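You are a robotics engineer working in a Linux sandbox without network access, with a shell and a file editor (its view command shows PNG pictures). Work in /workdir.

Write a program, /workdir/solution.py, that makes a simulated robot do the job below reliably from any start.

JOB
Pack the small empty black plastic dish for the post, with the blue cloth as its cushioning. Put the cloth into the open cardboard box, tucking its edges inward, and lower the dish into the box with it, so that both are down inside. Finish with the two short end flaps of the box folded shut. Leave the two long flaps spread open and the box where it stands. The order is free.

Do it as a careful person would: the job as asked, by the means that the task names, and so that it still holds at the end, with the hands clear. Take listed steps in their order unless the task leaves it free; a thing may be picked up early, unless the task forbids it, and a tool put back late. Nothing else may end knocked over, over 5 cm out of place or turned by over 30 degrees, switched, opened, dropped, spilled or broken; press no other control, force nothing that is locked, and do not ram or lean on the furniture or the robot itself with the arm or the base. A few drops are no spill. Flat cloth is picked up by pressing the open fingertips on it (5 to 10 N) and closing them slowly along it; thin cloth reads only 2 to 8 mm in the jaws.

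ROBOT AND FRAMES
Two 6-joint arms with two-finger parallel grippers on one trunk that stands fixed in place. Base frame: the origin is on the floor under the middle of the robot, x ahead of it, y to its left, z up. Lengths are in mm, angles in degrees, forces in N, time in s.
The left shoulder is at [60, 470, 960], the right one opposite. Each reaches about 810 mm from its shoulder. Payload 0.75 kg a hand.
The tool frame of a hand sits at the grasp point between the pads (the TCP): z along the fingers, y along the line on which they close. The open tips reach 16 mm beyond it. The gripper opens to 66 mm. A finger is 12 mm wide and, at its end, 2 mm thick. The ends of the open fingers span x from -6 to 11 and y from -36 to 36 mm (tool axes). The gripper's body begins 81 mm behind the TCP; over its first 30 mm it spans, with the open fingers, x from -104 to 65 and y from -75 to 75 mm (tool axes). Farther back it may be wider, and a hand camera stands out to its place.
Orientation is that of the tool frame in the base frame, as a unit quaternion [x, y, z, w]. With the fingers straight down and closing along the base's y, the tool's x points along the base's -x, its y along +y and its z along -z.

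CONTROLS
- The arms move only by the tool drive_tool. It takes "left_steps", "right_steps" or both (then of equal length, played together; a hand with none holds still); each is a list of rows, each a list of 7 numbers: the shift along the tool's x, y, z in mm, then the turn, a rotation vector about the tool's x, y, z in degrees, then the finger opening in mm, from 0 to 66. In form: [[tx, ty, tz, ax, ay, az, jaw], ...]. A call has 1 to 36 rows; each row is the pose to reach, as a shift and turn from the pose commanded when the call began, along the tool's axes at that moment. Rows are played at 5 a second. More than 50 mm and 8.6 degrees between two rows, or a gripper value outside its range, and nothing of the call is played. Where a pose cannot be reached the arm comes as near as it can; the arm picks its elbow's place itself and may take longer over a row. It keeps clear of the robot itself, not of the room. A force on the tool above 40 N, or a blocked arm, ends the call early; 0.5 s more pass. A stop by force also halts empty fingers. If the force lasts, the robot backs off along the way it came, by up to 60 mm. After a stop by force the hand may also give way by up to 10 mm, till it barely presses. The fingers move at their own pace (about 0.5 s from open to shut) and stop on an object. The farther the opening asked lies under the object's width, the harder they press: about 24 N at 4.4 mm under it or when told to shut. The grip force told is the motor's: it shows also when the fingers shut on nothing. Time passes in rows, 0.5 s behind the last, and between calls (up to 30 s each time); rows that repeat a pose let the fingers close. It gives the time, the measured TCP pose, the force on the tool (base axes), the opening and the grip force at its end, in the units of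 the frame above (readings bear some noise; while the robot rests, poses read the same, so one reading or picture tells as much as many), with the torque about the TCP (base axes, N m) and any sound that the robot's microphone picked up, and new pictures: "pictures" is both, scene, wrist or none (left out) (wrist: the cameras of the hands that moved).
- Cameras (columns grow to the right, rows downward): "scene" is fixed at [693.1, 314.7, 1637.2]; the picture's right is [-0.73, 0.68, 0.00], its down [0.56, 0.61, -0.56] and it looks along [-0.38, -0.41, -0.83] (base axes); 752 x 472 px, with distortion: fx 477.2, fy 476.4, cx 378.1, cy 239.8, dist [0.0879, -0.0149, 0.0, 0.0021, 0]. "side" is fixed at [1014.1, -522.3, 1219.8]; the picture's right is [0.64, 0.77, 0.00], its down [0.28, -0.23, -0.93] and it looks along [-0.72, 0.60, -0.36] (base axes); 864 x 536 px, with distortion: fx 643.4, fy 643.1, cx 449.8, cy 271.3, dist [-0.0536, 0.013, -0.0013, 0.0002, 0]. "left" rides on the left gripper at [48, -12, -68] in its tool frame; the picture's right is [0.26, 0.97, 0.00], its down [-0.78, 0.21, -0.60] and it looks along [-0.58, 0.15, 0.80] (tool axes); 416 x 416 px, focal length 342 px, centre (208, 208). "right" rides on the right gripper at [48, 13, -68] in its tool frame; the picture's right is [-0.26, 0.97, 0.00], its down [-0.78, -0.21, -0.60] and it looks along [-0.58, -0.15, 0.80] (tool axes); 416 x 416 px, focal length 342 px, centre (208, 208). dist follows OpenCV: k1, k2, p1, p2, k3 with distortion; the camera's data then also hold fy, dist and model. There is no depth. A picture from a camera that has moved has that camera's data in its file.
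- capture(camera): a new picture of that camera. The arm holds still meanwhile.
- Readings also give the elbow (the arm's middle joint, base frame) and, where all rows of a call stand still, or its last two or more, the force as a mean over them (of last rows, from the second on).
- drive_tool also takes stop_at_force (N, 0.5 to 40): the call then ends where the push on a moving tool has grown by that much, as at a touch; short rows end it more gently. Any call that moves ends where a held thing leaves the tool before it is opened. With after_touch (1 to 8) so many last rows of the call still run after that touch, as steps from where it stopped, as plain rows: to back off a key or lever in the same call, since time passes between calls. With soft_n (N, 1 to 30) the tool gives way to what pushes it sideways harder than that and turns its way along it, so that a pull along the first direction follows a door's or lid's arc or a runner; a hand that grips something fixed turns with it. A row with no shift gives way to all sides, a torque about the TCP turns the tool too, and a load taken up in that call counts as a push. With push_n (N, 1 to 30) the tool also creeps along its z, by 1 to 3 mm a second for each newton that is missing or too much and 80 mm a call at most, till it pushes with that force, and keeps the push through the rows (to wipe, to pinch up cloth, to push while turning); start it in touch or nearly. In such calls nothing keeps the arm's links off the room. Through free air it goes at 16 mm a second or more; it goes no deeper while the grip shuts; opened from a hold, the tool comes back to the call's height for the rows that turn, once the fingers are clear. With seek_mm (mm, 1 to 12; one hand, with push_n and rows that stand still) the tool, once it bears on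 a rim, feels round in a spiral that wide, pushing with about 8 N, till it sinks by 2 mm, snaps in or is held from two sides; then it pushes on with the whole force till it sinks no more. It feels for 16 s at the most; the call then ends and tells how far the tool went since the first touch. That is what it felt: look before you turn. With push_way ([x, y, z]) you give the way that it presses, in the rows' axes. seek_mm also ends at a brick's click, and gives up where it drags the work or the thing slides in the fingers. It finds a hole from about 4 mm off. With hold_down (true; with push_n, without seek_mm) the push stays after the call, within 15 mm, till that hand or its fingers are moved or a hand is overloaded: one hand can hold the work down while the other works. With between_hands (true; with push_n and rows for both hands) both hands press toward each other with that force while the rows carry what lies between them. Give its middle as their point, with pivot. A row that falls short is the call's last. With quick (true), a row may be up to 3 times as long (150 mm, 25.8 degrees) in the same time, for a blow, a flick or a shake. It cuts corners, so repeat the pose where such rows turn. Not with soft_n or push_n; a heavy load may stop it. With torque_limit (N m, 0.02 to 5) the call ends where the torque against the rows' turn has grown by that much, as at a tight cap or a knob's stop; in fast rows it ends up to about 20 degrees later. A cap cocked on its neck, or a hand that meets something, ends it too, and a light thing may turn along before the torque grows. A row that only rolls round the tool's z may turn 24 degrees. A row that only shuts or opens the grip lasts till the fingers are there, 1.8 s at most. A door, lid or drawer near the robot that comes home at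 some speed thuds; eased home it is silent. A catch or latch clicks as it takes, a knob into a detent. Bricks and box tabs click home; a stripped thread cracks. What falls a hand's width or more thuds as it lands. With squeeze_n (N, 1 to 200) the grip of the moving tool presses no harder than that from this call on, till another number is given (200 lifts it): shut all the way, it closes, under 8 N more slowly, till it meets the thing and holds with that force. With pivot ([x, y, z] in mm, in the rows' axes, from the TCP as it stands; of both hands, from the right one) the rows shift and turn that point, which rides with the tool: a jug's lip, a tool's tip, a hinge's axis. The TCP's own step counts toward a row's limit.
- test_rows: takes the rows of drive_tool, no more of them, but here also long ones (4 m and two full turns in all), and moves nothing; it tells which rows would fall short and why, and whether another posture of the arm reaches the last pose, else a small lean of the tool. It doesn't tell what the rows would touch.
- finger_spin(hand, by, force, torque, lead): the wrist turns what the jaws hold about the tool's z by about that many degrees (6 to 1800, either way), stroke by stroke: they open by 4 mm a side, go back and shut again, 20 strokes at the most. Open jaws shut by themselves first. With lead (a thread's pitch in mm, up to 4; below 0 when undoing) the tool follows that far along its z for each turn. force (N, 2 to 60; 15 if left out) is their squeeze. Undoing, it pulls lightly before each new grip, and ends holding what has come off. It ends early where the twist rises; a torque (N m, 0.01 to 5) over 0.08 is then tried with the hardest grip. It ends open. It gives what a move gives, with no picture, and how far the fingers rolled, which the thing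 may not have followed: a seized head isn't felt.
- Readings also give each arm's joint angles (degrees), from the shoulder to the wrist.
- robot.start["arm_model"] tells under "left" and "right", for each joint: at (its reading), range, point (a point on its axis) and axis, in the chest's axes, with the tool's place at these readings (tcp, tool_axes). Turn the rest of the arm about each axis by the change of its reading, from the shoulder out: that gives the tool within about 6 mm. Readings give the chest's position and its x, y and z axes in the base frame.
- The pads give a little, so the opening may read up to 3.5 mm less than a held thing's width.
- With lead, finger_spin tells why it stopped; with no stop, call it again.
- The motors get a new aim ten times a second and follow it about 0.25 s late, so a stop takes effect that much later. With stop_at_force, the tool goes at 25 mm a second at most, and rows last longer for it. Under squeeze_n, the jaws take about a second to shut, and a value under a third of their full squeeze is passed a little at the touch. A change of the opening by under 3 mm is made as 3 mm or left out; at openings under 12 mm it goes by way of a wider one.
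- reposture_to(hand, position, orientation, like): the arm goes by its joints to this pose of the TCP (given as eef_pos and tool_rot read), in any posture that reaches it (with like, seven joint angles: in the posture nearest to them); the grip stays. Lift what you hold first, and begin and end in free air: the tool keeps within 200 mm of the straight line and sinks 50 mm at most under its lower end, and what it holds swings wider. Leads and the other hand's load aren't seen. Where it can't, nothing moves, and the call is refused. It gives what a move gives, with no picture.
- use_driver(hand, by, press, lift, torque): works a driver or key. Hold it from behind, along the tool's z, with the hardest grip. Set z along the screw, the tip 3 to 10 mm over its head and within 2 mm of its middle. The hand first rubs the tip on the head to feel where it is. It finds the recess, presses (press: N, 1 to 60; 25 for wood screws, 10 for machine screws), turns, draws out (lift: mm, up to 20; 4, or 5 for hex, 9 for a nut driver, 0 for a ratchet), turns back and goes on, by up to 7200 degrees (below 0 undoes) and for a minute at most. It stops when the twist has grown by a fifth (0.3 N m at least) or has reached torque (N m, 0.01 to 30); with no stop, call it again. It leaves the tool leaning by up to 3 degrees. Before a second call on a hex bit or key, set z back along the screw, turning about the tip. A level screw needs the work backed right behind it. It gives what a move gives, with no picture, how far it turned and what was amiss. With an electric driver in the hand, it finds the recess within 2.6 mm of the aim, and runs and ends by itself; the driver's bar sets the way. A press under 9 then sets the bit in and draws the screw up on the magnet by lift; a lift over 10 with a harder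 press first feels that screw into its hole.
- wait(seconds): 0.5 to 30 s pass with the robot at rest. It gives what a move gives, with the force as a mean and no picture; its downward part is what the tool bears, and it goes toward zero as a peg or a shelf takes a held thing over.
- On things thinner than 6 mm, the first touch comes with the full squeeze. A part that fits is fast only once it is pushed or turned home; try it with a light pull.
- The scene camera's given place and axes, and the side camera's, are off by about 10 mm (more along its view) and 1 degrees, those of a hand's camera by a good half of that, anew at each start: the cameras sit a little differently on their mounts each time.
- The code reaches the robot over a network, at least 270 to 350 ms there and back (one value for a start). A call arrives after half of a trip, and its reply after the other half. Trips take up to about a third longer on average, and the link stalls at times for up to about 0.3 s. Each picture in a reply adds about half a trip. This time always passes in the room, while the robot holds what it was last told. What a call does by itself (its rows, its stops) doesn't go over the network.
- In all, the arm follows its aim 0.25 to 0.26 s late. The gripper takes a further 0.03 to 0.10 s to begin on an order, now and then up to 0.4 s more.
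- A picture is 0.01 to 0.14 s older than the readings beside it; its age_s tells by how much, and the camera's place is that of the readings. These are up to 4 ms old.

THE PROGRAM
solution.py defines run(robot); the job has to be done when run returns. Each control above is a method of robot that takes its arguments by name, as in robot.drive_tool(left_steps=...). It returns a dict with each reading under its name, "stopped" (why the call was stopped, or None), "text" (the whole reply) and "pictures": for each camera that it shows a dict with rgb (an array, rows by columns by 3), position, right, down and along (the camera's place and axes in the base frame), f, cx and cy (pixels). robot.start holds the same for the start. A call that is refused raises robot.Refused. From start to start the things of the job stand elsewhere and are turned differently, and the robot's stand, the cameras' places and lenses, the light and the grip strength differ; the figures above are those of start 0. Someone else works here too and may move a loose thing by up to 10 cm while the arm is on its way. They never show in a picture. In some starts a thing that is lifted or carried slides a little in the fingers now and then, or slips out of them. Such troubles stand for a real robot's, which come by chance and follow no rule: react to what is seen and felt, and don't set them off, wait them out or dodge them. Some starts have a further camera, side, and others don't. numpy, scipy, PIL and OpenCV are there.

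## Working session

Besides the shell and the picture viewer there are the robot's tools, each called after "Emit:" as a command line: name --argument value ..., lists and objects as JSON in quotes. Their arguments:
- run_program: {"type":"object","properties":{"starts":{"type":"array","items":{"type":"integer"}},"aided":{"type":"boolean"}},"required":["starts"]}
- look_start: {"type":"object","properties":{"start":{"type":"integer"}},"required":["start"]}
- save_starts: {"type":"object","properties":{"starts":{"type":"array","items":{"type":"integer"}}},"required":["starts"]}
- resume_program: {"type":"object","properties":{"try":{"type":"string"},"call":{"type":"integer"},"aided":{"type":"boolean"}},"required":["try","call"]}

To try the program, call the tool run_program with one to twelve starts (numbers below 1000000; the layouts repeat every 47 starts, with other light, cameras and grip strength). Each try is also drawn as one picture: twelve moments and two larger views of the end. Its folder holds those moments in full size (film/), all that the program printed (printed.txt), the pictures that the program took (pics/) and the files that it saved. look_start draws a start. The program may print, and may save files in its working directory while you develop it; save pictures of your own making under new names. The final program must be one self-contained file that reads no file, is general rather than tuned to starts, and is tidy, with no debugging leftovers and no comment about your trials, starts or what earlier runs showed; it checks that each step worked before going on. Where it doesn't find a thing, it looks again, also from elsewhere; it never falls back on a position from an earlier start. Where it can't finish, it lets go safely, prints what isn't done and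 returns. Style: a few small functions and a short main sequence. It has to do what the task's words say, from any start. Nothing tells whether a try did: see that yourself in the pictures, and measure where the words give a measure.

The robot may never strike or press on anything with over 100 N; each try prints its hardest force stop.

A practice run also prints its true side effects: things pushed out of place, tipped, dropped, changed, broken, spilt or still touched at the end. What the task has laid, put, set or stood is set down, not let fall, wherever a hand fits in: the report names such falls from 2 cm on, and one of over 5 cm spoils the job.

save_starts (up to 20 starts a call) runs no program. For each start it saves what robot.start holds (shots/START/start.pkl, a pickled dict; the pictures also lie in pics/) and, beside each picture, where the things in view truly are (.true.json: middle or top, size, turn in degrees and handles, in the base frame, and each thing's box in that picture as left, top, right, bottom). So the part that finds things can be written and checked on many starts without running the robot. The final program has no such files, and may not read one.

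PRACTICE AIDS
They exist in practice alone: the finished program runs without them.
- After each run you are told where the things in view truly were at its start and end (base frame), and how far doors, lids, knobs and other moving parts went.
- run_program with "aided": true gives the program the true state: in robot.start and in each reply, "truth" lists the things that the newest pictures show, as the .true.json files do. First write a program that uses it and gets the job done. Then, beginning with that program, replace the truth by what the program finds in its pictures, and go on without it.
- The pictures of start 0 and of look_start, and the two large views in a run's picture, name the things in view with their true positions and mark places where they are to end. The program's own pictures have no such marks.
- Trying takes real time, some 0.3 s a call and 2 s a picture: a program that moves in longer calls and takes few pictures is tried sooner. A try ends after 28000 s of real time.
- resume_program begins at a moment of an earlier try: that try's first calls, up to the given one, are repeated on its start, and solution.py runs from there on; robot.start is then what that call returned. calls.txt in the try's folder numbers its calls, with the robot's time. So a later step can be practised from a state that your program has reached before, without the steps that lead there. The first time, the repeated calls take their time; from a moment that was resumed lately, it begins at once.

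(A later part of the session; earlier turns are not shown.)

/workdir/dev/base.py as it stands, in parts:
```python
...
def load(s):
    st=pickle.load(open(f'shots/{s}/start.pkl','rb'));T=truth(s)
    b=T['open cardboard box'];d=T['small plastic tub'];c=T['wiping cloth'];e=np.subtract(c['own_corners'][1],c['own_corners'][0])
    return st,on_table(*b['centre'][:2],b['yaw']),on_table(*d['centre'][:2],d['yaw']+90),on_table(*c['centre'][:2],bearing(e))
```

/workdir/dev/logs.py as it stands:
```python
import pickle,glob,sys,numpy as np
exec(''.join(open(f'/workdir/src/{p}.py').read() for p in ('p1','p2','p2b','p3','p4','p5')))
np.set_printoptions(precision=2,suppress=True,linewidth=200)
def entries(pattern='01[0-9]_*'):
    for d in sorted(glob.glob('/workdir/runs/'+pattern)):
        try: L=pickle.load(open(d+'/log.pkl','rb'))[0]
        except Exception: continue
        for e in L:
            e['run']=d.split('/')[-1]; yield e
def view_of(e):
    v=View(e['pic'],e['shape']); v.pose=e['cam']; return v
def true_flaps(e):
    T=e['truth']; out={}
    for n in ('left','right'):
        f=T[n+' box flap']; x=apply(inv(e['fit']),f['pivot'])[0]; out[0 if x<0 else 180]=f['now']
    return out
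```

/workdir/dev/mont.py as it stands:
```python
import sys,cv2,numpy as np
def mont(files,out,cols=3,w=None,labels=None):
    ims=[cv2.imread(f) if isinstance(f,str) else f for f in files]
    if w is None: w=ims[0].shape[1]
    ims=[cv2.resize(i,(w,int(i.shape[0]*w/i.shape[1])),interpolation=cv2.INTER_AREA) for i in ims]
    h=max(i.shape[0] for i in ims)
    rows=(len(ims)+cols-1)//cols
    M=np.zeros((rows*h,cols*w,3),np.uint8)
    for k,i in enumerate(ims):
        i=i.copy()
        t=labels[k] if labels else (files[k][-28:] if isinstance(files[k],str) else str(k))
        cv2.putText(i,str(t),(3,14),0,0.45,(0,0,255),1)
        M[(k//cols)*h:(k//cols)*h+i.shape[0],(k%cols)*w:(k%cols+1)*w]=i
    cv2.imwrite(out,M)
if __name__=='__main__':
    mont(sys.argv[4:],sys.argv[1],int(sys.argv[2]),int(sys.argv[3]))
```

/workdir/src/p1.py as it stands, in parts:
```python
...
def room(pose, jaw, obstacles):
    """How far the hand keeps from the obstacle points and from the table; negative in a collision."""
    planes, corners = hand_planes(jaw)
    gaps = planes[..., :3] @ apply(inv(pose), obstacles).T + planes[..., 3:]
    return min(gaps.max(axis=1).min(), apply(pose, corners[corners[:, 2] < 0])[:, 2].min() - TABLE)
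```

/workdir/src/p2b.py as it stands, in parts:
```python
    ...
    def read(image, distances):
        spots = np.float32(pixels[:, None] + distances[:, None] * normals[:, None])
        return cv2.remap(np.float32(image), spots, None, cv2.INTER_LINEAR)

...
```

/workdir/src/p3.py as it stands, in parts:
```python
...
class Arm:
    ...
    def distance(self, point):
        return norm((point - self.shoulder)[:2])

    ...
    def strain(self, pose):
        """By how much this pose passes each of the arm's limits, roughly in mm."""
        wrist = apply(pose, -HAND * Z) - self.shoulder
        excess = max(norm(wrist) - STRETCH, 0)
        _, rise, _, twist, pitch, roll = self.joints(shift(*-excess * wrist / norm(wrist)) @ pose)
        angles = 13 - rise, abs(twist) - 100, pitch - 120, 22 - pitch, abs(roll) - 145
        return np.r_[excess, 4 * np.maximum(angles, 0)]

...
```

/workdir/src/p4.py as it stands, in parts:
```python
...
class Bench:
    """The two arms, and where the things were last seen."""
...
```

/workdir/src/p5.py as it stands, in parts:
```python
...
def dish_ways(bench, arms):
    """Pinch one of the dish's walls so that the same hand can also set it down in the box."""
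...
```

Emit:
run_program --starts '[0,2,5,7,9,10,13,15,16,19,3,26]' --aided true

```text
start 0: the program ran to its end; ended at 119 s after 58 calls; force stops 0; side effects: none; picture: runs/014_start0/film.png
truly, at the start (base frame, mm): wiping cloth middle [573.0, -179.0, 764.0], its own corners [[558.0, 12.0, 764.0], [388.0, -185.0, 765.0], [585.0, -360.0, 764.0], [755.0, -163.0, 765.0]], 100% lying open; box top [343.0, -61.0, 767.0], turned 40.0 degrees; small plastic tub middle [513.0, 127.0, 780.0], turned -59.0 degrees; left box flap middle [254.0, -136.0, 870.0], turned to -30.0 degrees (shut 90.0, open -12.0); right box flap middle [432.0, 13.0, 870.0], turned to -30.0 degrees (shut 90.0, open -12.0); rear box flap middle [290.0, 1.0, 854.0], turned to -80.0 degrees (shut 90.0, open -12.0); front box flap middle [396.0, -124.0, 854.0], turned to -80.0 degrees (shut 90.0, open -12.0); open cardboard box middle [343.0, -61.0, 804.0], turned 40.0 degrees
truly, at the end (base frame, mm): wiping cloth middle [368.0, -38.0, 788.0], its own corners [[290.0, -37.0, 770.0], [320.0, -12.0, 777.0], [301.0, -28.0, 780.0], [343.0, -130.0, 770.0]], 21% lying open; small plastic tub middle [346.0, -60.0, 820.0], turned -50.0 degrees; left box flap middle [254.0, -136.0, 870.0], turned to -30.1 degrees (shut 90.0, open -12.0); right box flap middle [432.0, 13.0, 870.0], turned to -30.1 degrees (shut 90.0, open -12.0); front box flap middle [396.0, -124.0, 854.0], turned to -80.0 degrees (shut 90.0, open -12.0)
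truly, parts that move: left box flap turns from 90 (shut) to -12 (open) degrees: -30 at the start, -30.1 to -30 on the way, -30.1 at the end; right box flap turns from 90 (shut) to -12 (open) degrees: -30 at the start, -30.1 to -30 on the way, -30.1 at the end; rear box flap turns from 90 (shut) to -12 (open) degrees: -80 at the start, -80 to -80 on the way, -80 at the end; front box flap turns from 90 (shut) to -12 (open) degrees: -80 at the start, -80 to -80 on the way, -80 at the end

start 2: the program ran to its end; ended at 131 s after 60 calls; force stops 0; side effects: none; picture: runs/014_start2/film.png
truly, at the start (base frame, mm): wiping cloth middle [608.0, -144.0, 764.0], its own corners [[593.0, 47.0, 764.0], [424.0, -150.0, 765.0], [620.0, -324.0, 764.0], [790.0, -128.0, 765.0]], 100% lying open; box top [401.0, -8.0, 767.0], turned -127.0 degrees; small plastic tub middle [540.0, 141.0, 780.0], turned 73.0 degrees; left box flap middle [471.0, 85.0, 870.0], turned to -30.0 degrees (shut 90.0, open -12.0); right box flap middle [331.0, -100.0, 870.0], turned to -30.0 degrees (shut 90.0, open -12.0); front box flap middle [336.0, 42.0, 854.0], turned to -80.0 degrees (shut 90.0, open -12.0); open cardboard box middle [401.0, -8.0, 804.0], turned -127.0 degrees; rear box flap middle [466.0, -57.0, 854.0], turned to -80.0 degrees (shut 90.0, open -12.0)
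truly, at the end (base frame, mm): wiping cloth middle [378.0, -44.0, 789.0], its own corners [[475.0, 39.0, 771.0], [382.0, -43.0, 795.0], [425.0, -63.0, 822.0], [379.0, 33.0, 769.0]], 24% lying open; box top [399.0, -10.0, 767.0], turned -127.0 degrees; small plastic tub middle [405.0, 10.0, 810.0], turned -43.0 degrees; left box flap middle [469.0, 82.0, 870.0], turned to -30.1 degrees (shut 90.0, open -12.0); right box flap middle [329.0, -102.0, 870.0], turned to -30.1 degrees (shut 90.0, open -12.0); front box flap middle [334.0, 40.0, 854.0], turned to -80.0 degrees (shut 90.0, open -12.0)
truly, parts that move: left box flap turns from 90 (shut) to -12 (open) degrees: -30 at the start, -30.1 to -30 on the way, -30.1 at the end; right box flap turns from 90 (shut) to -12 (open) degrees: -30 at the start, -30.1 to -30 on the way, -30.1 at the end; front box flap turns from 90 (shut) to -12 (open) degrees: -80 at the start, -80 to -80 on the way, -80 at the end; rear box flap turns from 90 (shut) to -12 (open) degrees: -80 at the start, -80 to -80 on the way, -80 at the end

start 5: the program ran to its end; ended at 127 s after 58 calls; force stops 0; side effects: none; picture: runs/014_start5/film.png
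truly, at the start (base frame, mm): wiping cloth middle [573.0, -179.0, 764.0], its own corners [[558.0, 12.0, 764.0], [388.0, -186.0, 765.0], [585.0, -360.0, 764.0], [755.0, -163.0, 765.0]], 100% lying open; box top [367.0, -60.0, 767.0], turned 35.0 degrees; small plastic tub middle [548.0, 111.0, 780.0], turned 171.0 degrees; left box flap middle [272.0, -126.0, 870.0], turned to -30.0 degrees (shut 90.0, open -12.0); right box flap middle [462.0, 6.0, 870.0], turned to -30.0 degrees (shut 90.0, open -12.0); front box flap middle [414.0, -127.0, 854.0], turned to -80.0 degrees (shut 90.0, open -12.0); rear box flap middle [320.0, 7.0, 854.0], turned to -80.0 degrees (shut 90.0, open -12.0); open cardboard box middle [367.0, -60.0, 804.0], turned 35.0 degrees
truly, at the end (base frame, mm): wiping cloth middle [370.0, -65.0, 787.0], its own corners [[343.0, -137.0, 771.0], [282.0, -79.0, 770.0], [438.0, -48.0, 792.0], [384.0, -112.0, 783.0]], 24% lying open; small plastic tub middle [362.0, -69.0, 827.0], turned 131.0 degrees; left box flap middle [272.0, -126.0, 870.0], turned to -30.1 degrees (shut 90.0, open -12.0); right box flap middle [462.0, 6.0, 870.0], turned to -30.1 degrees (shut 90.0, open -12.0); front box flap middle [414.0, -127.0, 854.0], turned to -80.0 degrees (shut 90.0, open -12.0)
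truly, parts that move: left box flap turns from 90 (shut) to -12 (open) degrees: -30 at the start, -30.1 to -30 on the way, -30.1 at the end; right box flap turns from 90 (shut) to -12 (open) degrees: -30 at the start, -30.1 to -30 on the way, -30.1 at the end; front box flap turns from 90 (shut) to -12 (open) degrees: -80 at the start, -80 to -80 on the way, -80 at the end; rear box flap turns from 90 (shut) to -12 (open) degrees: -80 at the start, -80 to -80 on the way, -80 at the end

start 7: the program ran to its end; ended at 119 s after 58 calls; force stops 0; side effects: none; picture: runs/014_start7/film.png
truly, at the start (base frame, mm): wiping cloth middle [573.0, -179.0, 764.0], its own corners [[558.0, 12.0, 764.0], [388.0, -186.0, 765.0], [585.0, -360.0, 764.0], [755.0, -163.0, 765.0]], 100% lying open; box top [389.0, -35.0, 767.0], turned -135.0 degrees; small plastic tub middle [499.0, 139.0, 780.0], turned -23.0 degrees; left box flap middle [471.0, 47.0, 870.0], turned to -30.0 degrees (shut 90.0, open -12.0); right box flap middle [307.0, -117.0, 870.0], turned to -30.0 degrees (shut 90.0, open -12.0); front box flap middle [331.0, 23.0, 854.0], turned to -80.0 degrees (shut 90.0, open -12.0); rear box flap middle [447.0, -93.0, 854.0], turned to -80.0 degrees (shut 90.0, open -12.0); open cardboard box middle [389.0, -35.0, 804.0], turned -135.0 degrees
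truly, at the end (base frame, mm): wiping cloth middle [422.0, -2.0, 793.0], its own corners [[338.0, -42.0, 770.0], [409.0, -7.0, 790.0], [403.0, -13.0, 787.0], [377.0, -94.0, 770.0]], 21% lying open; small plastic tub middle [366.0, -54.0, 801.0], turned -47.0 degrees; left box flap middle [471.0, 47.0, 870.0], turned to -30.1 degrees (shut 90.0, open -12.0); right box flap middle [307.0, -117.0, 870.0], turned to -30.1 degrees (shut 90.0, open -12.0); rear box flap middle [447.0, -93.0, 854.0], turned to -80.0 degrees (shut 90.0, open -12.0)
truly, parts that move: left box flap turns from 90 (shut) to -12 (open) degrees: -30 at the start, -30.1 to -30 on the way, -30.1 at the end; right box flap turns from 90 (shut) to -12 (open) degrees: -30 at the start, -30.1 to -30 on the way, -30.1 at the end; front box flap turns from 90 (shut) to -12 (open) degrees: -80 at the start, -80 to -80 on the way, -80 at the end; rear box flap turns from 90 (shut) to -12 (open) degrees: -80 at the start, -80 to -80 on the way, -80 at the end

start 9: the program ran to its end; ended at 123 s after 58 calls; force stops 0; side effects: none; picture: runs/014_start9/film.png
truly, at the start (base frame, mm): wiping cloth middle [608.0, -214.0, 764.0], its own corners [[593.0, -24.0, 764.0], [424.0, -221.0, 765.0], [620.0, -395.0, 764.0], [790.0, -198.0, 765.0]], 100% lying open; box top [394.0, -64.0, 767.0], turned 16.0 degrees; small plastic tub middle [623.0, 91.0, 780.0], turned -105.0 degrees; left box flap middle [283.0, -97.0, 870.0], turned to -30.0 degrees (shut 90.0, open -12.0); right box flap middle [505.0, -32.0, 870.0], turned to -30.0 degrees (shut 90.0, open -12.0); rear box flap middle [371.0, 14.0, 854.0], turned to -80.0 degrees (shut 90.0, open -12.0); front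 box flap middle [417.0, -143.0, 854.0], turned to -80.0 degrees (shut 90.0, open -12.0); open cardboard box middle [394.0, -64.0, 804.0], turned 16.0 degrees
truly, at the end (base frame, mm): wiping cloth middle [418.0, -56.0, 787.0], its own corners [[313.0, -51.0, 770.0], [403.0, -48.0, 796.0], [383.0, -50.0, 794.0], [320.0, -120.0, 770.0]], 26% lying open; small plastic tub middle [402.0, -55.0, 823.0], turned -75.0 degrees; left box flap middle [283.0, -97.0, 870.0], turned to -30.1 degrees (shut 90.0, open -12.0); right box flap middle [505.0, -32.0, 870.0], turned to -30.1 degrees (shut 90.0, open -12.0); front box flap middle [417.0, -143.0, 854.0], turned to -80.0 degrees (shut 90.0, open -12.0)
truly, parts that move: left box flap turns from 90 (shut) to -12 (open) degrees: -30 at the start, -30.1 to -30 on the way, -30.1 at the end; right box flap turns from 90 (shut) to -12 (open) degrees: -30 at the start, -30.1 to -30 on the way, -30.1 at the end; rear box flap turns from 90 (shut) to -12 (open) degrees: -80 at the start, -80 to -80 on the way, -80 at the end; front box flap turns from 90 (shut) to -12 (open) degrees: -80 at the start, -80 to -80 on the way, -80 at the end

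start 10: the program ran to its end; ended at 146 s after 61 calls; force stops 0; side effects: none; picture: runs/014_start10/film.png
truly, at the start (base frame, mm): wiping cloth middle [573.0, -179.0, 764.0], its own corners [[558.0, 12.0, 764.0], [388.0, -186.0, 765.0], [585.0, -360.0, 764.0], [755.0, -163.0, 765.0]], 100% lying open; box top [379.0, 3.0, 767.0], turned 45.0 degrees; small plastic tub middle [542.0, 115.0, 780.0], turned -103.0 degrees; left box flap middle [296.0, -78.0, 870.0], turned to -30.0 degrees (shut 90.0, open -12.0); right box flap middle [462.0, 84.0, 870.0], turned to -30.0 degrees (shut 90.0, open -12.0); front box flap middle [436.0, -56.0, 854.0], turned to -80.0 degrees (shut 90.0, open -12.0); rear box flap middle [322.0, 61.0, 854.0], turned to -80.0 degrees (shut 90.0, open -12.0); open cardboard box middle [379.0, 3.0, 804.0], turned 45.0 degrees
truly, at the end (base frame, mm): wiping cloth middle [387.0, 5.0, 784.0], its own corners [[379.0, 64.0, 770.0], [312.0, -66.0, 770.0], [321.0, -62.0, 771.0], [442.0, -11.0, 771.0]], 30% lying open; small plastic tub middle [397.0, 14.0, 814.0], turned 137.0 degrees; left box flap middle [300.0, -81.0, 870.0], turned to -30.1 degrees (shut 90.0, open -12.0); right box flap middle [467.0, 79.0, 870.0], turned to -30.1 degrees (shut 90.0, open -12.0); rear box flap middle [327.0, 58.0, 854.0], turned to -80.0 degrees (shut 90.0, open -12.0); front box flap middle [440.0, -60.0, 854.0], turned to -80.0 degrees (shut 90.0, open -12.0)
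truly, parts that move: left box flap turns from 90 (shut) to -12 (open) degrees: -30 at the start, -30.1 to -30 on the way, -30.1 at the end; right box flap turns from 90 (shut) to -12 (open) degrees: -30 at the start, -30.1 to -30 on the way, -30.1 at the end; front box flap turns from 90 (shut) to -12 (open) degrees: -80 at the start, -80 to -80 on the way, -80 at the end; rear box flap turns from 90 (shut) to -12 (open) degrees: -80 at the start, -80 to -80 on the way, -80 at the end

start 13: the program ran to its end; ended at 121 s after 58 calls; force stops 0; side effects: none; picture: runs/014_start13/film.png
truly, at the start (base frame, mm): wiping cloth middle [608.0, -214.0, 764.0], its own corners [[593.0, -24.0, 764.0], [424.0, -221.0, 765.0], [620.0, -395.0, 764.0], [790.0, -198.0, 765.0]], 100% lying open; box top [419.0, -31.0, 767.0], turned -152.0 degrees; small plastic tub middle [595.0, 116.0, 780.0], turned 133.0 degrees; left box flap middle [521.0, 23.0, 870.0], turned to -30.0 degrees (shut 90.0, open -12.0); right box flap middle [316.0, -85.0, 870.0], turned to -30.0 degrees (shut 90.0, open -12.0); front box flap middle [380.0, 41.0, 854.0], turned to -80.0 degrees (shut 90.0, open -12.0); rear box flap middle [457.0, -103.0, 854.0], turned to -80.0 degrees (shut 90.0, open -12.0); open cardboard box middle [419.0, -31.0, 804.0], turned -152.0 degrees
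truly, at the end (base frame, mm): wiping cloth middle [446.0, -19.0, 790.0], its own corners [[343.0, -26.0, 770.0], [444.0, -28.0, 785.0], [442.0, -51.0, 790.0], [380.0, -85.0, 770.0]], 24% lying open; small plastic tub middle [401.0, -50.0, 811.0], turned 127.0 degrees; left box flap middle [521.0, 23.0, 870.0], turned to -30.1 degrees (shut 90.0, open -12.0); right box flap middle [316.0, -85.0, 870.0], turned to -30.1 degrees (shut 90.0, open -12.0); rear box flap middle [457.0, -104.0, 854.0], turned to -80.0 degrees (shut 90.0, open -12.0)
truly, parts that move: left box flap turns from 90 (shut) to -12 (open) degrees: -30 at the start, -30.1 to -30 on the way, -30.1 at the end; right box flap turns from 90 (shut) to -12 (open) degrees: -30 at the start, -30.1 to -30 on the way, -30.1 at the end; front box flap turns from 90 (shut) to -12 (open) degrees: -80 at the start, -80 to -80 on the way, -80 at the end; rear box flap turns from 90 (shut) to -12 (open) degrees: -80 at the start, -80 to -80 on the way, -80 at the end

start 15: the program ran to its end; ended at 164 s after 74 calls; force stops 0; side effects: none; picture: runs/014_start15/film.png
truly, at the start (base frame, mm): wiping cloth middle [644.0, -250.0, 764.0], its own corners [[629.0, -59.0, 764.0], [459.0, -256.0, 765.0], [656.0, -430.0, 764.0], [826.0, -234.0, 765.0]], 100% lying open; box top [429.0, -88.0, 767.0], turned -123.0 degrees; small plastic tub middle [610.0, 83.0, 780.0], turned -178.0 degrees; left box flap middle [492.0, 9.0, 870.0], turned to -30.0 degrees (shut 90.0, open -12.0); right box flap middle [365.0, -184.0, 870.0], turned to -30.0 degrees (shut 90.0, open -12.0); rear box flap middle [497.0, -133.0, 854.0], turned to -80.0 degrees (shut 90.0, open -12.0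); front box flap middle [360.0, -43.0, 854.0], turned to -80.0 degrees (shut 90.0, open -12.0); open cardboard box middle [429.0, -88.0, 804.0], turned -123.0 degrees
truly, at the end (base frame, mm): wiping cloth middle [435.0, -57.0, 787.0], its own corners [[340.0, -127.0, 772.0], [437.0, -82.0, 789.0], [422.0, -91.0, 792.0], [429.0, -153.0, 771.0]], 25% lying open; box top [427.0, -86.0, 767.0], turned -123.0 degrees; small plastic tub middle [415.0, -88.0, 816.0], turned 158.0 degrees; left box flap middle [491.0, 11.0, 870.0], turned to -30.1 degrees (shut 90.0, open -12.0); right box flap middle [364.0, -183.0, 870.0], turned to -30.1 degrees (shut 90.0, open -12.0); rear box flap middle [496.0, -131.0, 854.0], turned to -80.0 degrees (shut 90.0, open -12.0); front box flap middle [359.0, -42.0, 854.0], turned to -80.0 degrees (shut 90.0, open -12.0)
truly, parts that move: left box flap turns from 90 (shut) to -12 (open) degrees: -30 at the start, -30.1 to -30 on the way, -30.1 at the end; right box flap turns from 90 (shut) to -12 (open) degrees: -30 at the start, -30.1 to -30 on the way, -30.1 at the end; rear box flap turns from 90 (shut) to -12 (open) degrees: -80 at the start, -80 to -80 on the way, -80 at the end; front box flap turns from 90 (shut) to -12 (open) degrees: -80 at the start, -80 to -80 on the way, -80 at the end

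start 16: the program ran to its end; ended at 130 s after 58 calls; force stops 0; side effects: none; picture: runs/014_start16/film.png
truly, at the start (base frame, mm): wiping cloth middle [573.0, -179.0, 764.0], its own corners [[558.0, 12.0, 764.0], [388.0, -186.0, 765.0], [585.0, -360.0, 764.0], [755.0, -163.0, 765.0]], 100% lying open; box top [422.0, -12.0, 767.0], turned 44.0 degrees; small plastic tub middle [614.0, 69.0, 780.0], turned 47.0 degrees; left box flap middle [339.0, -92.0, 870.0], turned to -30.0 degrees (shut 90.0, open -12.0); right box flap middle [505.0, 68.0, 870.0], turned to -30.0 degrees (shut 90.0, open -12.0); rear box flap middle [365.0, 47.0, 854.0], turned to -80.0 degrees (shut 90.0, open -12.0); front box flap middle [479.0, -71.0, 854.0], turned to -80.0 degrees (shut 90.0, open -12.0); open cardboard box middle [422.0, -12.0, 804.0], turned 44.0 degrees
truly, at the end (base frame, mm): wiping cloth middle [418.0, -9.0, 786.0], its own corners [[412.0, 50.0, 771.0], [340.0, -43.0, 770.0], [343.0, -76.0, 770.0], [510.0, 17.0, 770.0]], 27% lying open; small plastic tub middle [415.0, -7.0, 816.0], turned -47.0 degrees; left box flap middle [333.0, -91.0, 870.0], turned to -30.1 degrees (shut 90.0, open -12.0); right box flap middle [502.0, 68.0, 870.0], turned to -30.2 degrees (shut 90.0, open -12.0); rear box flap middle [362.0, 48.0, 854.0], turned to -80.0 degrees (shut 90.0, open -12.0)
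truly, parts that move: left box flap turns from 90 (shut) to -12 (open) degrees: -30 at the start, -30.1 to -30 on the way, -30.1 at the end; right box flap turns from 90 (shut) to -12 (open) degrees: -30 at the start, -30.2 to -30 on the way, -30.2 at the end; rear box flap turns from 90 (shut) to -12 (open) degrees: -80 at the start, -80 to -80 on the way, -80 at the end; front box flap turns from 90 (shut) to -12 (open) degrees: -80 at the start, -80 to -80 on the way, -80 at the end

start 19: the program ran to its end; ended at 154 s after 75 calls; force stops 0; side effects: none; picture: runs/014_start19/film.png
truly, at the start (base frame, mm): wiping cloth middle [573.0, -179.0, 764.0], its own corners [[558.0, 12.0, 764.0], [388.0, -186.0, 765.0], [585.0, -360.0, 764.0], [755.0, -163.0, 765.0]], 100% lying open; box top [345.0, -69.0, 767.0], turned 26.0 degrees; small plastic tub middle [552.0, 110.0, 780.0], turned 13.0 degrees; left box flap middle [241.0, -121.0, 870.0], turned to -30.0 degrees (shut 90.0, open -12.0); right box flap middle [449.0, -18.0, 870.0], turned to -30.0 degrees (shut 90.0, open -12.0); front box flap middle [381.0, -143.0, 854.0], turned to -80.0 degrees (shut 90.0, open -12.0); rear box flap middle [309.0, 4.0, 854.0], turned to -80.0 degrees (shut 90.0, open -12.0); open cardboard box middle [345.0, -69.0, 804.0], turned 26.0 degrees
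truly, at the end (base frame, mm): wiping cloth middle [370.0, -49.0, 787.0], its own corners [[306.0, -45.0, 770.0], [375.0, -77.0, 777.0], [387.0, -96.0, 777.0], [366.0, -61.0, 769.0]], 22% lying open; small plastic tub middle [345.0, -78.0, 814.0], turned -54.0 degrees; left box flap middle [241.0, -121.0, 870.0], turned to -30.1 degrees (shut 90.0, open -12.0); right box flap middle [449.0, -18.0, 870.0], turned to -30.1 degrees (shut 90.0, open -12.0); front box flap middle [381.0, -143.0, 854.0], turned to -80.0 degrees (shut 90.0, open -12.0)
truly, parts that move: left box flap turns from 90 (shut) to -12 (open) degrees: -30 at the start, -30.1 to -30 on the way, -30.1 at the end; right box flap turns from 90 (shut) to -12 (open) degrees: -30 at the start, -30.1 to -30 on the way, -30.1 at the end; front box flap turns from 90 (shut) to -12 (open) degrees: -80 at the start, -80 to -80 on the way, -80 at the end; rear box flap turns from 90 (shut) to -12 (open) degrees: -80 at the start, -80 to -80 on the way, -80 at the end

start 3: the program ran to its end; ended at 143 s after 71 calls; force stops 0; side effects: none; picture: runs/014_start3/film.png
truly, at the start (base frame, mm): wiping cloth middle [573.0, -250.0, 764.0], its own corners [[558.0, -59.0, 764.0], [388.0, -256.0, 765.0], [585.0, -430.0, 764.0], [755.0, -234.0, 765.0]], 100% lying open; box top [419.0, -45.0, 767.0], turned -41.0 degrees; small plastic tub middle [569.0, 49.0, 780.0], turned 25.0 degrees; left box flap middle [331.0, 30.0, 870.0], turned to -30.0 degrees (shut 90.0, open -12.0); right box flap middle [506.0, -121.0, 870.0], turned to -30.0 degrees (shut 90.0, open -12.0); front box flap middle [365.0, -107.0, 854.0], turned to -80.0 degrees (shut 90.0, open -12.0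); rear box flap middle [472.0, 17.0, 854.0], turned to -80.0 degrees (shut 90.0, open -12.0); open cardboard box middle [419.0, -45.0, 804.0], turned -41.0 degrees
truly, at the end (base frame, mm): wiping cloth middle [440.0, -62.0, 788.0], its own corners [[361.0, 37.0, 773.0], [420.0, -71.0, 793.0], [448.0, -19.0, 798.0], [376.0, -28.0, 770.0]], 24% lying open; box top [419.0, -45.0, 767.0], turned -41.0 degrees; small plastic tub middle [401.0, -51.0, 812.0], turned 49.0 degrees; left box flap middle [331.0, 30.0, 870.0], turned to -30.1 degrees (shut 90.0, open -12.0); right box flap middle [506.0, -121.0, 870.0], turned to -30.1 degrees (shut 90.0, open -12.0); front box flap middle [365.0, -107.0, 854.0], turned to -80.0 degrees (shut 90.0, open -12.0)
truly, parts that move: left box flap turns from 90 (shut) to -12 (open) degrees: -30 at the start, -30.1 to -30 on the way, -30.1 at the end; right box flap turns from 90 (shut) to -12 (open) degrees: -30 at the start, -30.1 to -30 on the way, -30.1 at the end; front box flap turns from 90 (shut) to -12 (open) degrees: -80 at the start, -80 to -80 on the way, -80 at the end; rear box flap turns from 90 (shut) to -12 (open) degrees: -80 at the start, -80 to -80 on the way, -80 at the end

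start 26: the program ran to its end; ended at 135 s after 60 calls; force stops 0; side effects: none; picture: runs/014_start26/film.png
truly, at the start (base frame, mm): wiping cloth middle [608.0, -214.0, 764.0], its own corners [[593.0, -24.0, 764.0], [424.0, -221.0, 765.0], [620.0, -395.0, 764.0], [790.0, -198.0, 765.0]], 100% lying open; box top [374.0, -111.0, 767.0], turned -150.0 degrees; small plastic tub middle [561.0, 58.0, 780.0], turned -39.0 degrees; left box flap middle [474.0, -53.0, 870.0], turned to -30.0 degrees (shut 90.0, open -12.0); right box flap middle [274.0, -169.0, 870.0], turned to -30.0 degrees (shut 90.0, open -12.0); rear box flap middle [415.0, -182.0, 854.0], turned to -80.0 degrees (shut 90.0, open -12.0); front box flap middle [333.0, -40.0, 854.0], turned to -80.0 degrees (shut 90.0, open -12.0); open cardboard box middle [374.0, -111.0, 804.0], turned -150.0 degrees
truly, at the end (base frame, mm): wiping cloth middle [362.0, -88.0, 783.0], its own corners [[339.0, -172.0, 775.0], [440.0, -60.0, 770.0], [432.0, -38.0, 771.0], [341.0, -106.0, 769.0]], 28% lying open; small plastic tub middle [369.0, -79.0, 819.0], turned 122.0 degrees; left box flap middle [462.0, -28.0, 870.0], turned to -30.1 degrees (shut 90.0, open -12.0); right box flap middle [269.0, -156.0, 870.0], turned to -30.1 degrees (shut 90.0, open -12.0); rear box flap middle [411.0, -161.0, 854.0], turned to -80.0 degrees (shut 90.0, open -12.0); open cardboard box middle [366.0, -92.0, 804.0], turned -146.0 degrees
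truly, parts that move: left box flap turns from 90 (shut) to -12 (open) degrees: -30 at the start, -30.1 to -30 on the way, -30.1 at the end; right box flap turns from 90 (shut) to -12 (open) degrees: -30 at the start, -30.1 to -30 on the way, -30.1 at the end; rear box flap turns from 90 (shut) to -12 (open) degrees: -80 at the start, -80 to -80 on the way, -80 at the end; front box flap turns from 90 (shut) to -12 (open) degrees: -80 at the start, -80 to -80 on the way, -80 at the end
```

```bash
cd /workdir && python3 dev/tl.py runs/014_* | grep -v -e 'lay_cloth b(0,0,0) f-30/-30$' | cut -c1-130 | awk '/^014/{printf "\n%s", $0; next} {printf " |%s", $0}' | sed 's/    / /g; s/ f-30\/-30//g; s/b(0,0,0)//g; s/release/r/g; s/014_start[0-9]* //'; cd dev; python3 beds.py '014_*'
```

```text
start 0 {'FACE': 180, 'ENTRY': 0, 'BACK': -50} | #26r:lay_cloth  c835 | #28r:r  c837 | #30r:r  c841 | #51l:r  d(-4,-1) top844 t8 c823 | #53l:r  d(3,-1) top864 t22 c830
start 10 {'FACE': 0, 'ENTRY': -30, 'BACK': -70} | #27r:lay_cloth  c834 | #29r:r b(0,0,-1) c831 | #31r:r b(0,0,-1) c827 | #54l:r b(4,-5,0) d(19,2) top838 t5 c822 | #56l:r b(5,-4,-1) d(20,2) top839 t6 c815
start 13 {'FACE': 180, 'ENTRY': 0, 'BACK': -50} | #26r:lay_cloth  c835 | #30r:r  c858 | #51l:r  d(24,7) top854 t20 c855 | #53l:r  d(25,8) top858 t24 c855
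start 15 {'FACE': 180, 'ENTRY': -20, 'BACK': -85} | #26r:lay_cloth  c825 | #28r:r b(-1,0,0) c827 | #30r:r b(-1,0,0) c854 | !!Trouble: the dish is no longer under the hand  | #66l:r b(-1,0,0) d(9,-8) top851 t15 c838 | #68l:r b(-2,2,0) d(8,-9) top858 t21 c846
start 16 {'FACE': 0, 'ENTRY': -30, 'BACK': -70} | #26r:lay_cloth b(-2,-2,0) c838 | #28r:r b(-2,-2,0) c837 | #30r:r b(-2,-2,0) c854 | #51l:r b(-4,1,-1) d(0,5) top841 t7 c838
start 19 {'FACE': 180, 'ENTRY': 0, 'BACK': -50} | #26r:lay_cloth  c828 | #28r:r  c830 | #30r:r  c838 | !!Trouble: the dish is not in the fingers  | #68l:r  d(-8,-8) top856 t21 c824 | #70l:r  d(-4,-8) top861 t24 c824
start 2 {'FACE': 180, 'ENTRY': -20, 'BACK': -85} | #28r:lay_cloth b(-2,-2,0) c832 | #30r:r b(-2,-2,0) c831 | #32r:r b(-2,-2,0) c840 | #53l:r b(-2,-2,0) d(-18,-7) top854 t23 c837 | #55l:r b(-2,-2,0) d(-20,-7) top854 t24 c837
start 26 {'FACE': 0, 'ENTRY': -30, 'BACK': -70} | #28r:lay_cloth  c845 | #30r:r  c838 | #32r:r  c830 | #53l:r b(-3,9,1) d(-10,-14) top849 t9 c813 | #55l:r b(-8,19,4) d(-10,-9) top842 t3 c813
start 3 {'FACE': 180, 'ENTRY': -20, 'BACK': -85} | #26r:lay_cloth  c831 | #28r:r  c832 | #30r:r  c846 | !!Trouble: the dish is no longer under the hand  | #65r:r  d(-8,-16) top848 t15 c827 | #67r:r  d(-10,-16) top851 t19 c828
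start 5 {'FACE': 0, 'ENTRY': -30, 'BACK': -70} | #26r:lay_cloth  c838 | #30r:r  c842 | #51l:r  d(-9,-4) top856 t6 c815 | #53l:r  d(-9,-4) top857 t10 c818
start 7 {'FACE': 180, 'ENTRY': 0, 'BACK': -50} | #26r:lay_cloth  c849 | #28r:r  c854 | #30r:r  c860 | #51l:r  d(13,1) top838 t14 c839 | #53l:r  d(30,-3) top837 t17 c847
start 9 {'FACE': 180, 'ENTRY': -20, 'BACK': -85} | #26r:lay_cloth  c832 | #28r:r  c831 | #30r:r  c843 | #51l:r  d(14,8) top859 t16 c817 | #53l:r  d(10,6) top861 t18 c817
```

View /workdir/dev/beds.png

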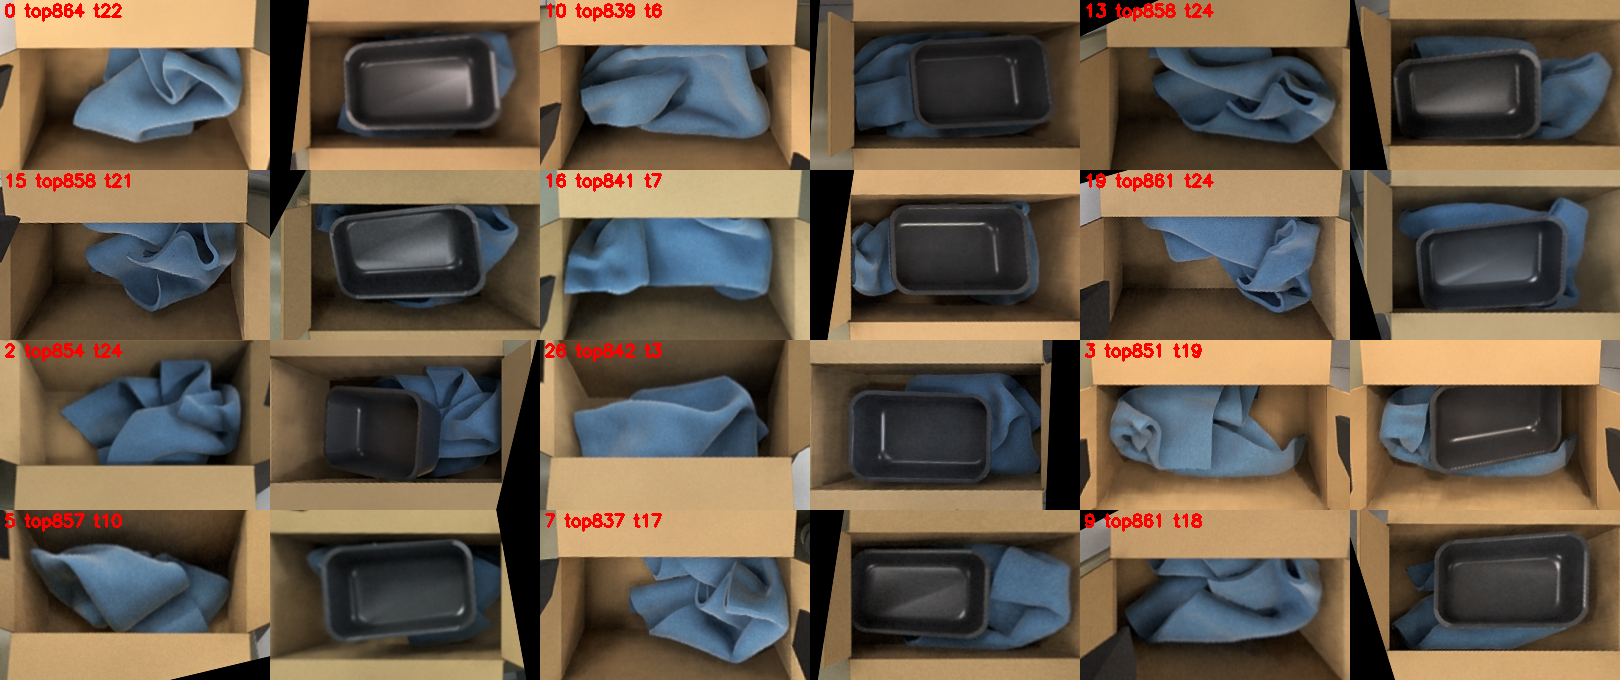

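```bash
cd /workdir && python3 - <<'E'
import json,glob
f=sorted(glob.glob('shots/0/pics/*scene*.true.json'))[0]
d=json.load(open(f))
for t in (d if isinstance(d,list) else d.get('things',d)):
    if t['name'] in('box','open cardboard box','small plastic tub','wiping cloth','left box flap'): print({k:v for k,v in t.items() if k not in('box','boxes')})
E
grep -v '^$' runs/014_start19/printed.txt | grep -v -e TRUE | cut -c1-170 | sed -n '/#41/,/#52/p'; for s in 15 3; do grep -B3 -A12 Trouble runs/014_start$s/printed.txt | grep -e match -e Trouble -e "dish'" | sed -E "s/.*\('dish', (\[[^]]*\]).*/dish \1/" | head -8; done; grep -e "dish'" runs/014_start{15,3,19}/printed.txt | sed -E "s/.*start([0-9]+).*\('dish', (\[[^]]*\]).*/\1 dish \2/" | uniq
```

```text
{'name': 'wiping cloth', 'centre': [573.0, -179.0, 764.0], 'corners': [[585.0, -360.0, 764.0], [755.0, -163.0, 765.0], [558.0, 12.0, 764.0], [388.0, -185.0, 765.0]], 'top_z': 766.0, 'own_corners': [[558.0, 12.0, 764.0], [388.0, -185.0, 765.0], [585.0, -360.0, 764.0], [755.0, -163.0, 765.0]], 'lies_open': 1.0}
{'name': 'box', 'top': [343.0, -61.0, 767.0], 'size': [202.0, 110.0], 'yaw': 40.0}
{'name': 'small plastic tub', 'centre': [513.0, 127.0, 780.0], 'size': [78.0, 122.0, 38.0], 'yaw': -59.0, 'tilt': 0, 'foot_top_z': [761.0, 799.0]}
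{'name': 'left box flap', 'centre': [254.0, -136.0, 870.0], 'handles': [[247.0, -142.0, 886.0]], 'moves': 'turns', 'axis': [-0.64, 0.76, 0.0], 'pivot': [266.0, -127.0, 847.0], 'now': -30.0, 'shut_open': [90.0, -12.0]}
{'name': 'open cardboard box', 'centre': [343.0, -61.0, 804.0], 'size': [208.0, 116.0, 86.0], 'yaw': 40.0, 'tilt': 0, 'foot_top_z': [761.0, 847.0]}
   match 045_left 1x40 score=0.37 at=[627.  101.7] yaw=-90
Trouble: the dish is no longer under the hand
dish [654.0, 0.0, 780.0]
dish [654.0, 0.0, 780.0]
   match 052_right 9x4 score=0.86 at=[432.6 -86.9] yaw=60
dish [654.0, 0.0, 780.0]
   match 053_scene 1x40 score=0.86 at=[645.  -3.] yaw=-89
   match 045_left 1x40 score=0.32 at=[540.  45.] yaw=-63
Trouble: the dish is no longer under the hand
dish [603.0, -41.0, 780.0]
dish [603.0, -41.0, 780.0]
   match 052_right 9x4 score=0.83 at=[419.2 -48.2] yaw=134
dish [603.0, -41.0, 780.0]
   match 053_scene 1x40 score=0.85 at=[615. -66.] yaw=117
15 dish [610.0, 83.0, 780.0]
15 dish [654.0, 0.0, 780.0]
15 dish [416.0, -91.0, 814.0]
15 dish [415.0, -88.0, 816.0]
3 dish [569.0, 49.0, 780.0]
3 dish [603.0, -41.0, 780.0]
3 dish [402.0, -52.0, 811.0]
3 dish [401.0, -51.0, 812.0]
19 dish [552.0, 110.0, 780.0]
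19 dish [581.0, 17.0, 780.0]
19 dish [341.0, -80.0, 813.0]
19 dish [345.0, -78.0, 814.0]
```

```bash
cd /workdir && cat dev/base.py | head -20; cat > dev/t15.py <<'E'
exec(open('dev/base.py').read())
def plan2(ways, freedoms):
    def faults(numbers, arm, way):
        stations = way(*numbers).values()
        cramped = [12 - room(*station) for station in stations]
        strained = np.concatenate([arm.strain(pose) for pose, _, _ in stations])
        return np.r_[numbers, np.maximum(cramped, 0) / 3, strained / 3]
    results = []
    for arm, way in sorted(ways, key=lambda option: norm(faults(np.zeros(freedoms), *option)))[:12]:
        fit = least_squares(faults, np.zeros(freedoms), args=(arm, way), ftol=0.01, max_nfev=25)
        results.append((fit.cost, arm, way, fit.x))
    return min(results, key=lambda result: result[0])
class R: pass
for s in range(int(sys.argv[1]),int(sys.argv[2])):
    st,B,D,C=load(s);r=R();r.start=st;b=Bench(r);b.places=dict(box=B,dish=D,cloth=C)
    c,arm,way,x=plan2(dish_ways(b,b.arms),7); S=way(*x)
    if c>1: print(s,'%.1f'%c,arm.side[0],way.args[1:],x.round(1),'room',[int(room(*v)) for v in S.values()],'lean',[int(np.degrees(np.arccos(-S[k][0][2,2]))) for k in('pinch','seated')],'dist box %d dish %d'%(arm.distance(B[:3,3]),arm.distance(D[:3,3])),'other %d %d'%tuple(next(a for a in b.arms if a is not arm).distance(P[:3,3]) for P in(B,D)))
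E
(python3 dev/t15.py 0 24 > /tmp/a.txt & python3 dev/t15.py 24 47 > /tmp/b.txt; wait; cat /tmp/a.txt /tmp/b.txt)
```

```text
import sys,pickle,time,json;sys.path.insert(0,'dev')
from mont import mont
from vis0 import truth
exec(''.join(open(f'src/{p}.py').read() for p in ('p1','p2','p2b','p3','p4','p5')))
np.set_printoptions(precision=1, suppress=True, linewidth=200)
def load(s):
    st=pickle.load(open(f'shots/{s}/start.pkl','rb'));T=truth(s)
    b=T['open cardboard box'];d=T['small plastic tub'];c=T['wiping cloth'];e=np.subtract(c['own_corners'][1],c['own_corners'][0])
    return st,on_table(*b['centre'][:2],b['yaw']),on_table(*d['centre'][:2],d['yaw']+90),on_table(*c['centre'][:2],bearing(e))
0 1.8 l (0, 90, 0) [-0.5 -0.3 -0.   0.1 -1.7  0.2  0.1] room [101, 67, 41, 11] lean [10, 6] dist box 601 dish 568 other 497 749
1 1.2 l (0, 90, 180) [-0.1  0.  -0.1  0.   1.5 -0.1 -0. ] room [55, 53, 42, 10] lean [10, 0] dist box 565 dish 437 other 562 734
2 3.7 l (0, -90, 0) [ 1.5 -0.6 -0.1  0.  -1.8 -0.7 -0.2] room [55, 10, 39, 9] lean [22, 17] dist box 587 dish 581 other 574 776
3 1.6 l (0, 90, 180) [-0.1 -0.  -0.2  0.   1.3 -0.2 -0. ] room [41, 12, 40, 8] lean [10, 0] dist box 627 dish 660 other 556 726
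4 5.6 l (0, 90, 180) [-0.9  0.   0.  -0.4  2.   0.8  0.5] room [81, 61, 34, 6] lean [16, 19] dist box 643 dish 610 other 504 743
5 2.7 l (180, 90, 180) [-0.4  0.  -0.   0.2 -1.8 -0.3  0.2] room [67, 66, 42, 10] lean [11, 8] dist box 612 dish 605 other 512 758
6 4.7 l (0, -90, 0) [ 1.7 -0.3 -0.9  0.1 -1.5 -1.2 -0.3] room [34, 9, 39, 8] lean [25, 16] dist box 633 dish 693 other 549 778
7 2.3 l (0, 90, 180) [-0.2  0.  -0.  -0.1  1.6  0.2  0.1] room [62, 61, 41, 11] lean [10, 4] dist box 602 dish 549 other 545 750
8 3.4 l (180, -90, 0) [ 1.4 -0.3  0.1 -0.   1.8  0.5 -0.2] room [59, 10, 39, 9] lean [22, 17] dist box 580 dish 575 other 529 708
9 2.2 l (180, -90, 0) [ 0.9 -0.2  0.6  0.   1.6  0.1 -0.2] room [62, 11, 41, 9] lean [16, 13] dist box 629 dish 678 other 525 794
10 2.7 l (90, 90, 180) [-0.   0.  -0.1  0.8 -0.1 -2.1 -0. ] room [38, 25, 25, 9] lean [10, 4] dist box 565 dish 598 other 570 757
11 1.1 l (180, 90, 0) [-0.  -0.  -0.  -0.   1.5 -0.   0. ] room [76, 69, 42, 11] lean [10, 0] dist box 585 dish 542 other 546 762
12 1.1 l (0, 90, 0) [-0.   0.   0.1 -0.  -1.5  0.  -0. ] room [123, 69, 42, 11] lean [10, 0] dist box 535 dish 488 other 652 934
13 4.6 l (180, 90, 0) [-1.6 -0.8  0.1  0.1  1.7 -1.   0.2] room [79, 58, 39, 7] lean [24, 17] dist box 616 dish 641 other 567 793
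14 2.1 l (180, 90, 180) [-0.  -0.   0.   0.1 -1.5 -0.1  0.1] room [52, 52, 40, 11] lean [10, 0] dist box 596 dish 545 other 657 911
15 5.0 l (180, -90, 0) [-1.3  0.   0.4 -0.   1.7  0.3  1.9] room [58, 58, 39, 11] lean [21, 22] dist box 668 dish 672 other 531 779
16 4.2 l (0, 90, 0) [ 0.6  0.6  0.   0.3 -1.6 -1.7  0.3] room [11, 10, 36, 11] lean [17, 2] dist box 602 dish 683 other 583 772
17 2.8 l (180, -90, 0) [-1.   0.   0.4 -0.1  1.7  0.4  1.2] room [14, 14, 42, 11] lean [18, 18] dist box 604 dish 614 other 535 814
18 5.9 l (180, 90, 0) [-1.2 -2.5  0.5  0.   1.6 -0.5  0.2] room [49, 11, 41, 9] lean [21, 15] dist box 624 dish 589 other 475 670
19 2.7 l (0, -90, 180) [ 0.4 -0.   0.   0.2  1.8 -0.3 -0.2] room [92, 56, 42, 11] lean [11, 8] dist box 609 dish 609 other 491 760
20 1.5 l (180, 90, 0) [-0.3  0.4  0.  -0.   1.6 -0.4  0.1] room [106, 63, 41, 11] lean [13, 2] dist box 598 dish 652 other 494 787
21 9.3 l (0, -90, 0) [-0.  -0.8  1.   0.9 -1.9 -2.4  0.6] room [37, 9, 35, 8] lean [3, 18] dist box 663 dish 636 other 430 685
22 4.0 l (180, -90, 0) [ 0.3  1.6  0.1  0.1  1.8 -0.3 -0.2] room [28, 10, 42, 11] lean [23, 6] dist box 597 dish 602 other 585 756
23 5.4 l (0, 90, 0) [-0.4  0.   0.8  0.5 -1.9 -1.4  0.5] room [120, 66, 36, 7] lean [11, 15] dist box 654 dish 592 other 458 728
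24 1.2 l (180, -90, 180) [ 0.   0.   0.1  0.1 -1.5 -0.1  0.1] room [55, 55, 41, 10] lean [10, 0] dist box 607 dish 535 other 642 975
25 2.3 l (180, 90, 180) [-0.2 -0.  -0.   0.1 -1.6 -0.2  0.1] room [60, 60, 41, 11] lean [10, 4] dist box 596 dish 589 other 526 841
26 14.0 l (90, 90, 0) [-0.1  0.  -0.  -0.7 -0.   5.   0.1] room [41, 41, 32, 10] lean [10, 25] dist box 660 dish 648 other 476 727
27 2.0 l (0, -90, 0) [ 0.  -0.   0.   0.  -1.5 -0.   0. ] room [23, 16, 41, 11] lean [10, 0] dist box 625 dish 638 other 547 705
28 6.4 l (0, -90, 0) [-0.7  0.1  0.4  0.7 -2.  -2.   0.7] room [17, 11, 37, 8] lean [14, 24] dist box 679 dish 618 other 417 681
29 2.7 l (0, 90, 0) [-0.6  0.  -0.   0.  -1.7  0.3  0.1] room [66, 64, 41, 11] lean [13, 6] dist box 601 dish 620 other 581 804
30 1.2 l (180, 90, 0) [-0.  -0.   0.  -0.1  1.5  0.1  0.1] room [58, 58, 41, 11] lean [10, 1] dist box 582 dish 542 other 572 771
31 3.9 l (180, 90, 180) [ 1.   0.3 -0.3 -0.2 -1.9  0.9 -0.5] room [36, 15, 40, 11] lean [19, 22] dist box 633 dish 661 other 556 738
32 3.2 r (180, -90, 180) [ 1.4  0.5 -0.3  0.1 -1.7 -0.6 -0.2] room [12, 12, 40, 9] lean [24, 16] dist box 454 dish 690 other 690 775
33 1.6 l (180, 90, 180) [-0.4 -0.3 -0.   0.  -1.6  0.4  0.1] room [122, 68, 41, 11] lean [9, 3] dist box 568 dish 572 other 542 837
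34 5.3 l (90, -90, 0) [-0.   1.2 -0.1 -0.8 -0.2  1.7  0.1] room [32, 32, 24, 6] lean [19, 2] dist box 598 dish 684 other 488 782
35 2.9 l (0, -90, 180) [ 1.2  0.5  0.3  0.1  1.8  0.5 -0.3] room [50, 11, 41, 10] lean [23, 15] dist box 614 dish 598 other 581 761
36 3.0 l (180, 90, 0) [-0.6 -0.1  0.  -0.2  1.9  0.1  0.3] room [55, 55, 42, 10] lean [13, 10] dist box 620 dish 591 other 536 727
37 3.7 l (0, -90, 0) [-1.5 -0.1  0.1 -0.  -2.   0.9 -0. ] room [62, 57, 38, 10] lean [23, 15] dist box 621 dish 616 other 601 802
38 1.2 l (180, -90, 180) [ 0.  -0.   0.1  0.1 -1.5 -0.1  0.1] room [26, 26, 42, 11] lean [10, 0] dist box 536 dish 530 other 654 969
39 3.3 l (0, -90, 0) [ 0.8  0.  -0.2 -0.2 -1.8  0.5 -0.4] room [68, 21, 40, 10] lean [15, 15] dist box 635 dish 600 other 482 701
40 5.9 l (180, 90, 180) [-0.9 -0.   0.   0.4 -1.9 -0.7  0.4] room [69, 60, 34, 5] lean [17, 19] dist box 648 dish 603 other 452 721
41 1.1 l (0, -90, 0) [ 0.  -0.   0.1  0.  -1.5 -0.   0. ] room [121, 69, 42, 11] lean [9, 0] dist box 340 dish 296 other 781 1052
42 2.9 l (180, -90, 0) [ 0.4  0.4 -0.   0.2  1.8 -0.3 -0.3] room [57, 11, 42, 10] lean [14, 8] dist box 620 dish 642 other 560 796
43 8.2 l (180, -90, 0) [ 1.1 -0.  -0.   0.3  1.6 -0.7 -0.5] room [69, 53, 32, 2] lean [18, 21] dist box 655 dish 598 other 594 793
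44 2.9 l (0, 90, 180) [-0.5  0.3 -0.1 -0.2  1.8  0.3  0.3] room [52, 52, 41, 10] lean [14, 9] dist box 630 dish 686 other 470 726
45 1.1 l (0, -90, 180) [ 0.   0.  -0.  -0.   1.5  0.   0. ] room [45, 37, 42, 11] lean [10, 0] dist box 399 dish 411 other 698 1002
46 1.2 l (0, 90, 180) [-0.1  0.  -0.1  0.   1.5 -0.1 -0. ] room [50, 41, 42, 10] lean [10, 0] dist box 569 dish 571 other 561 754
```

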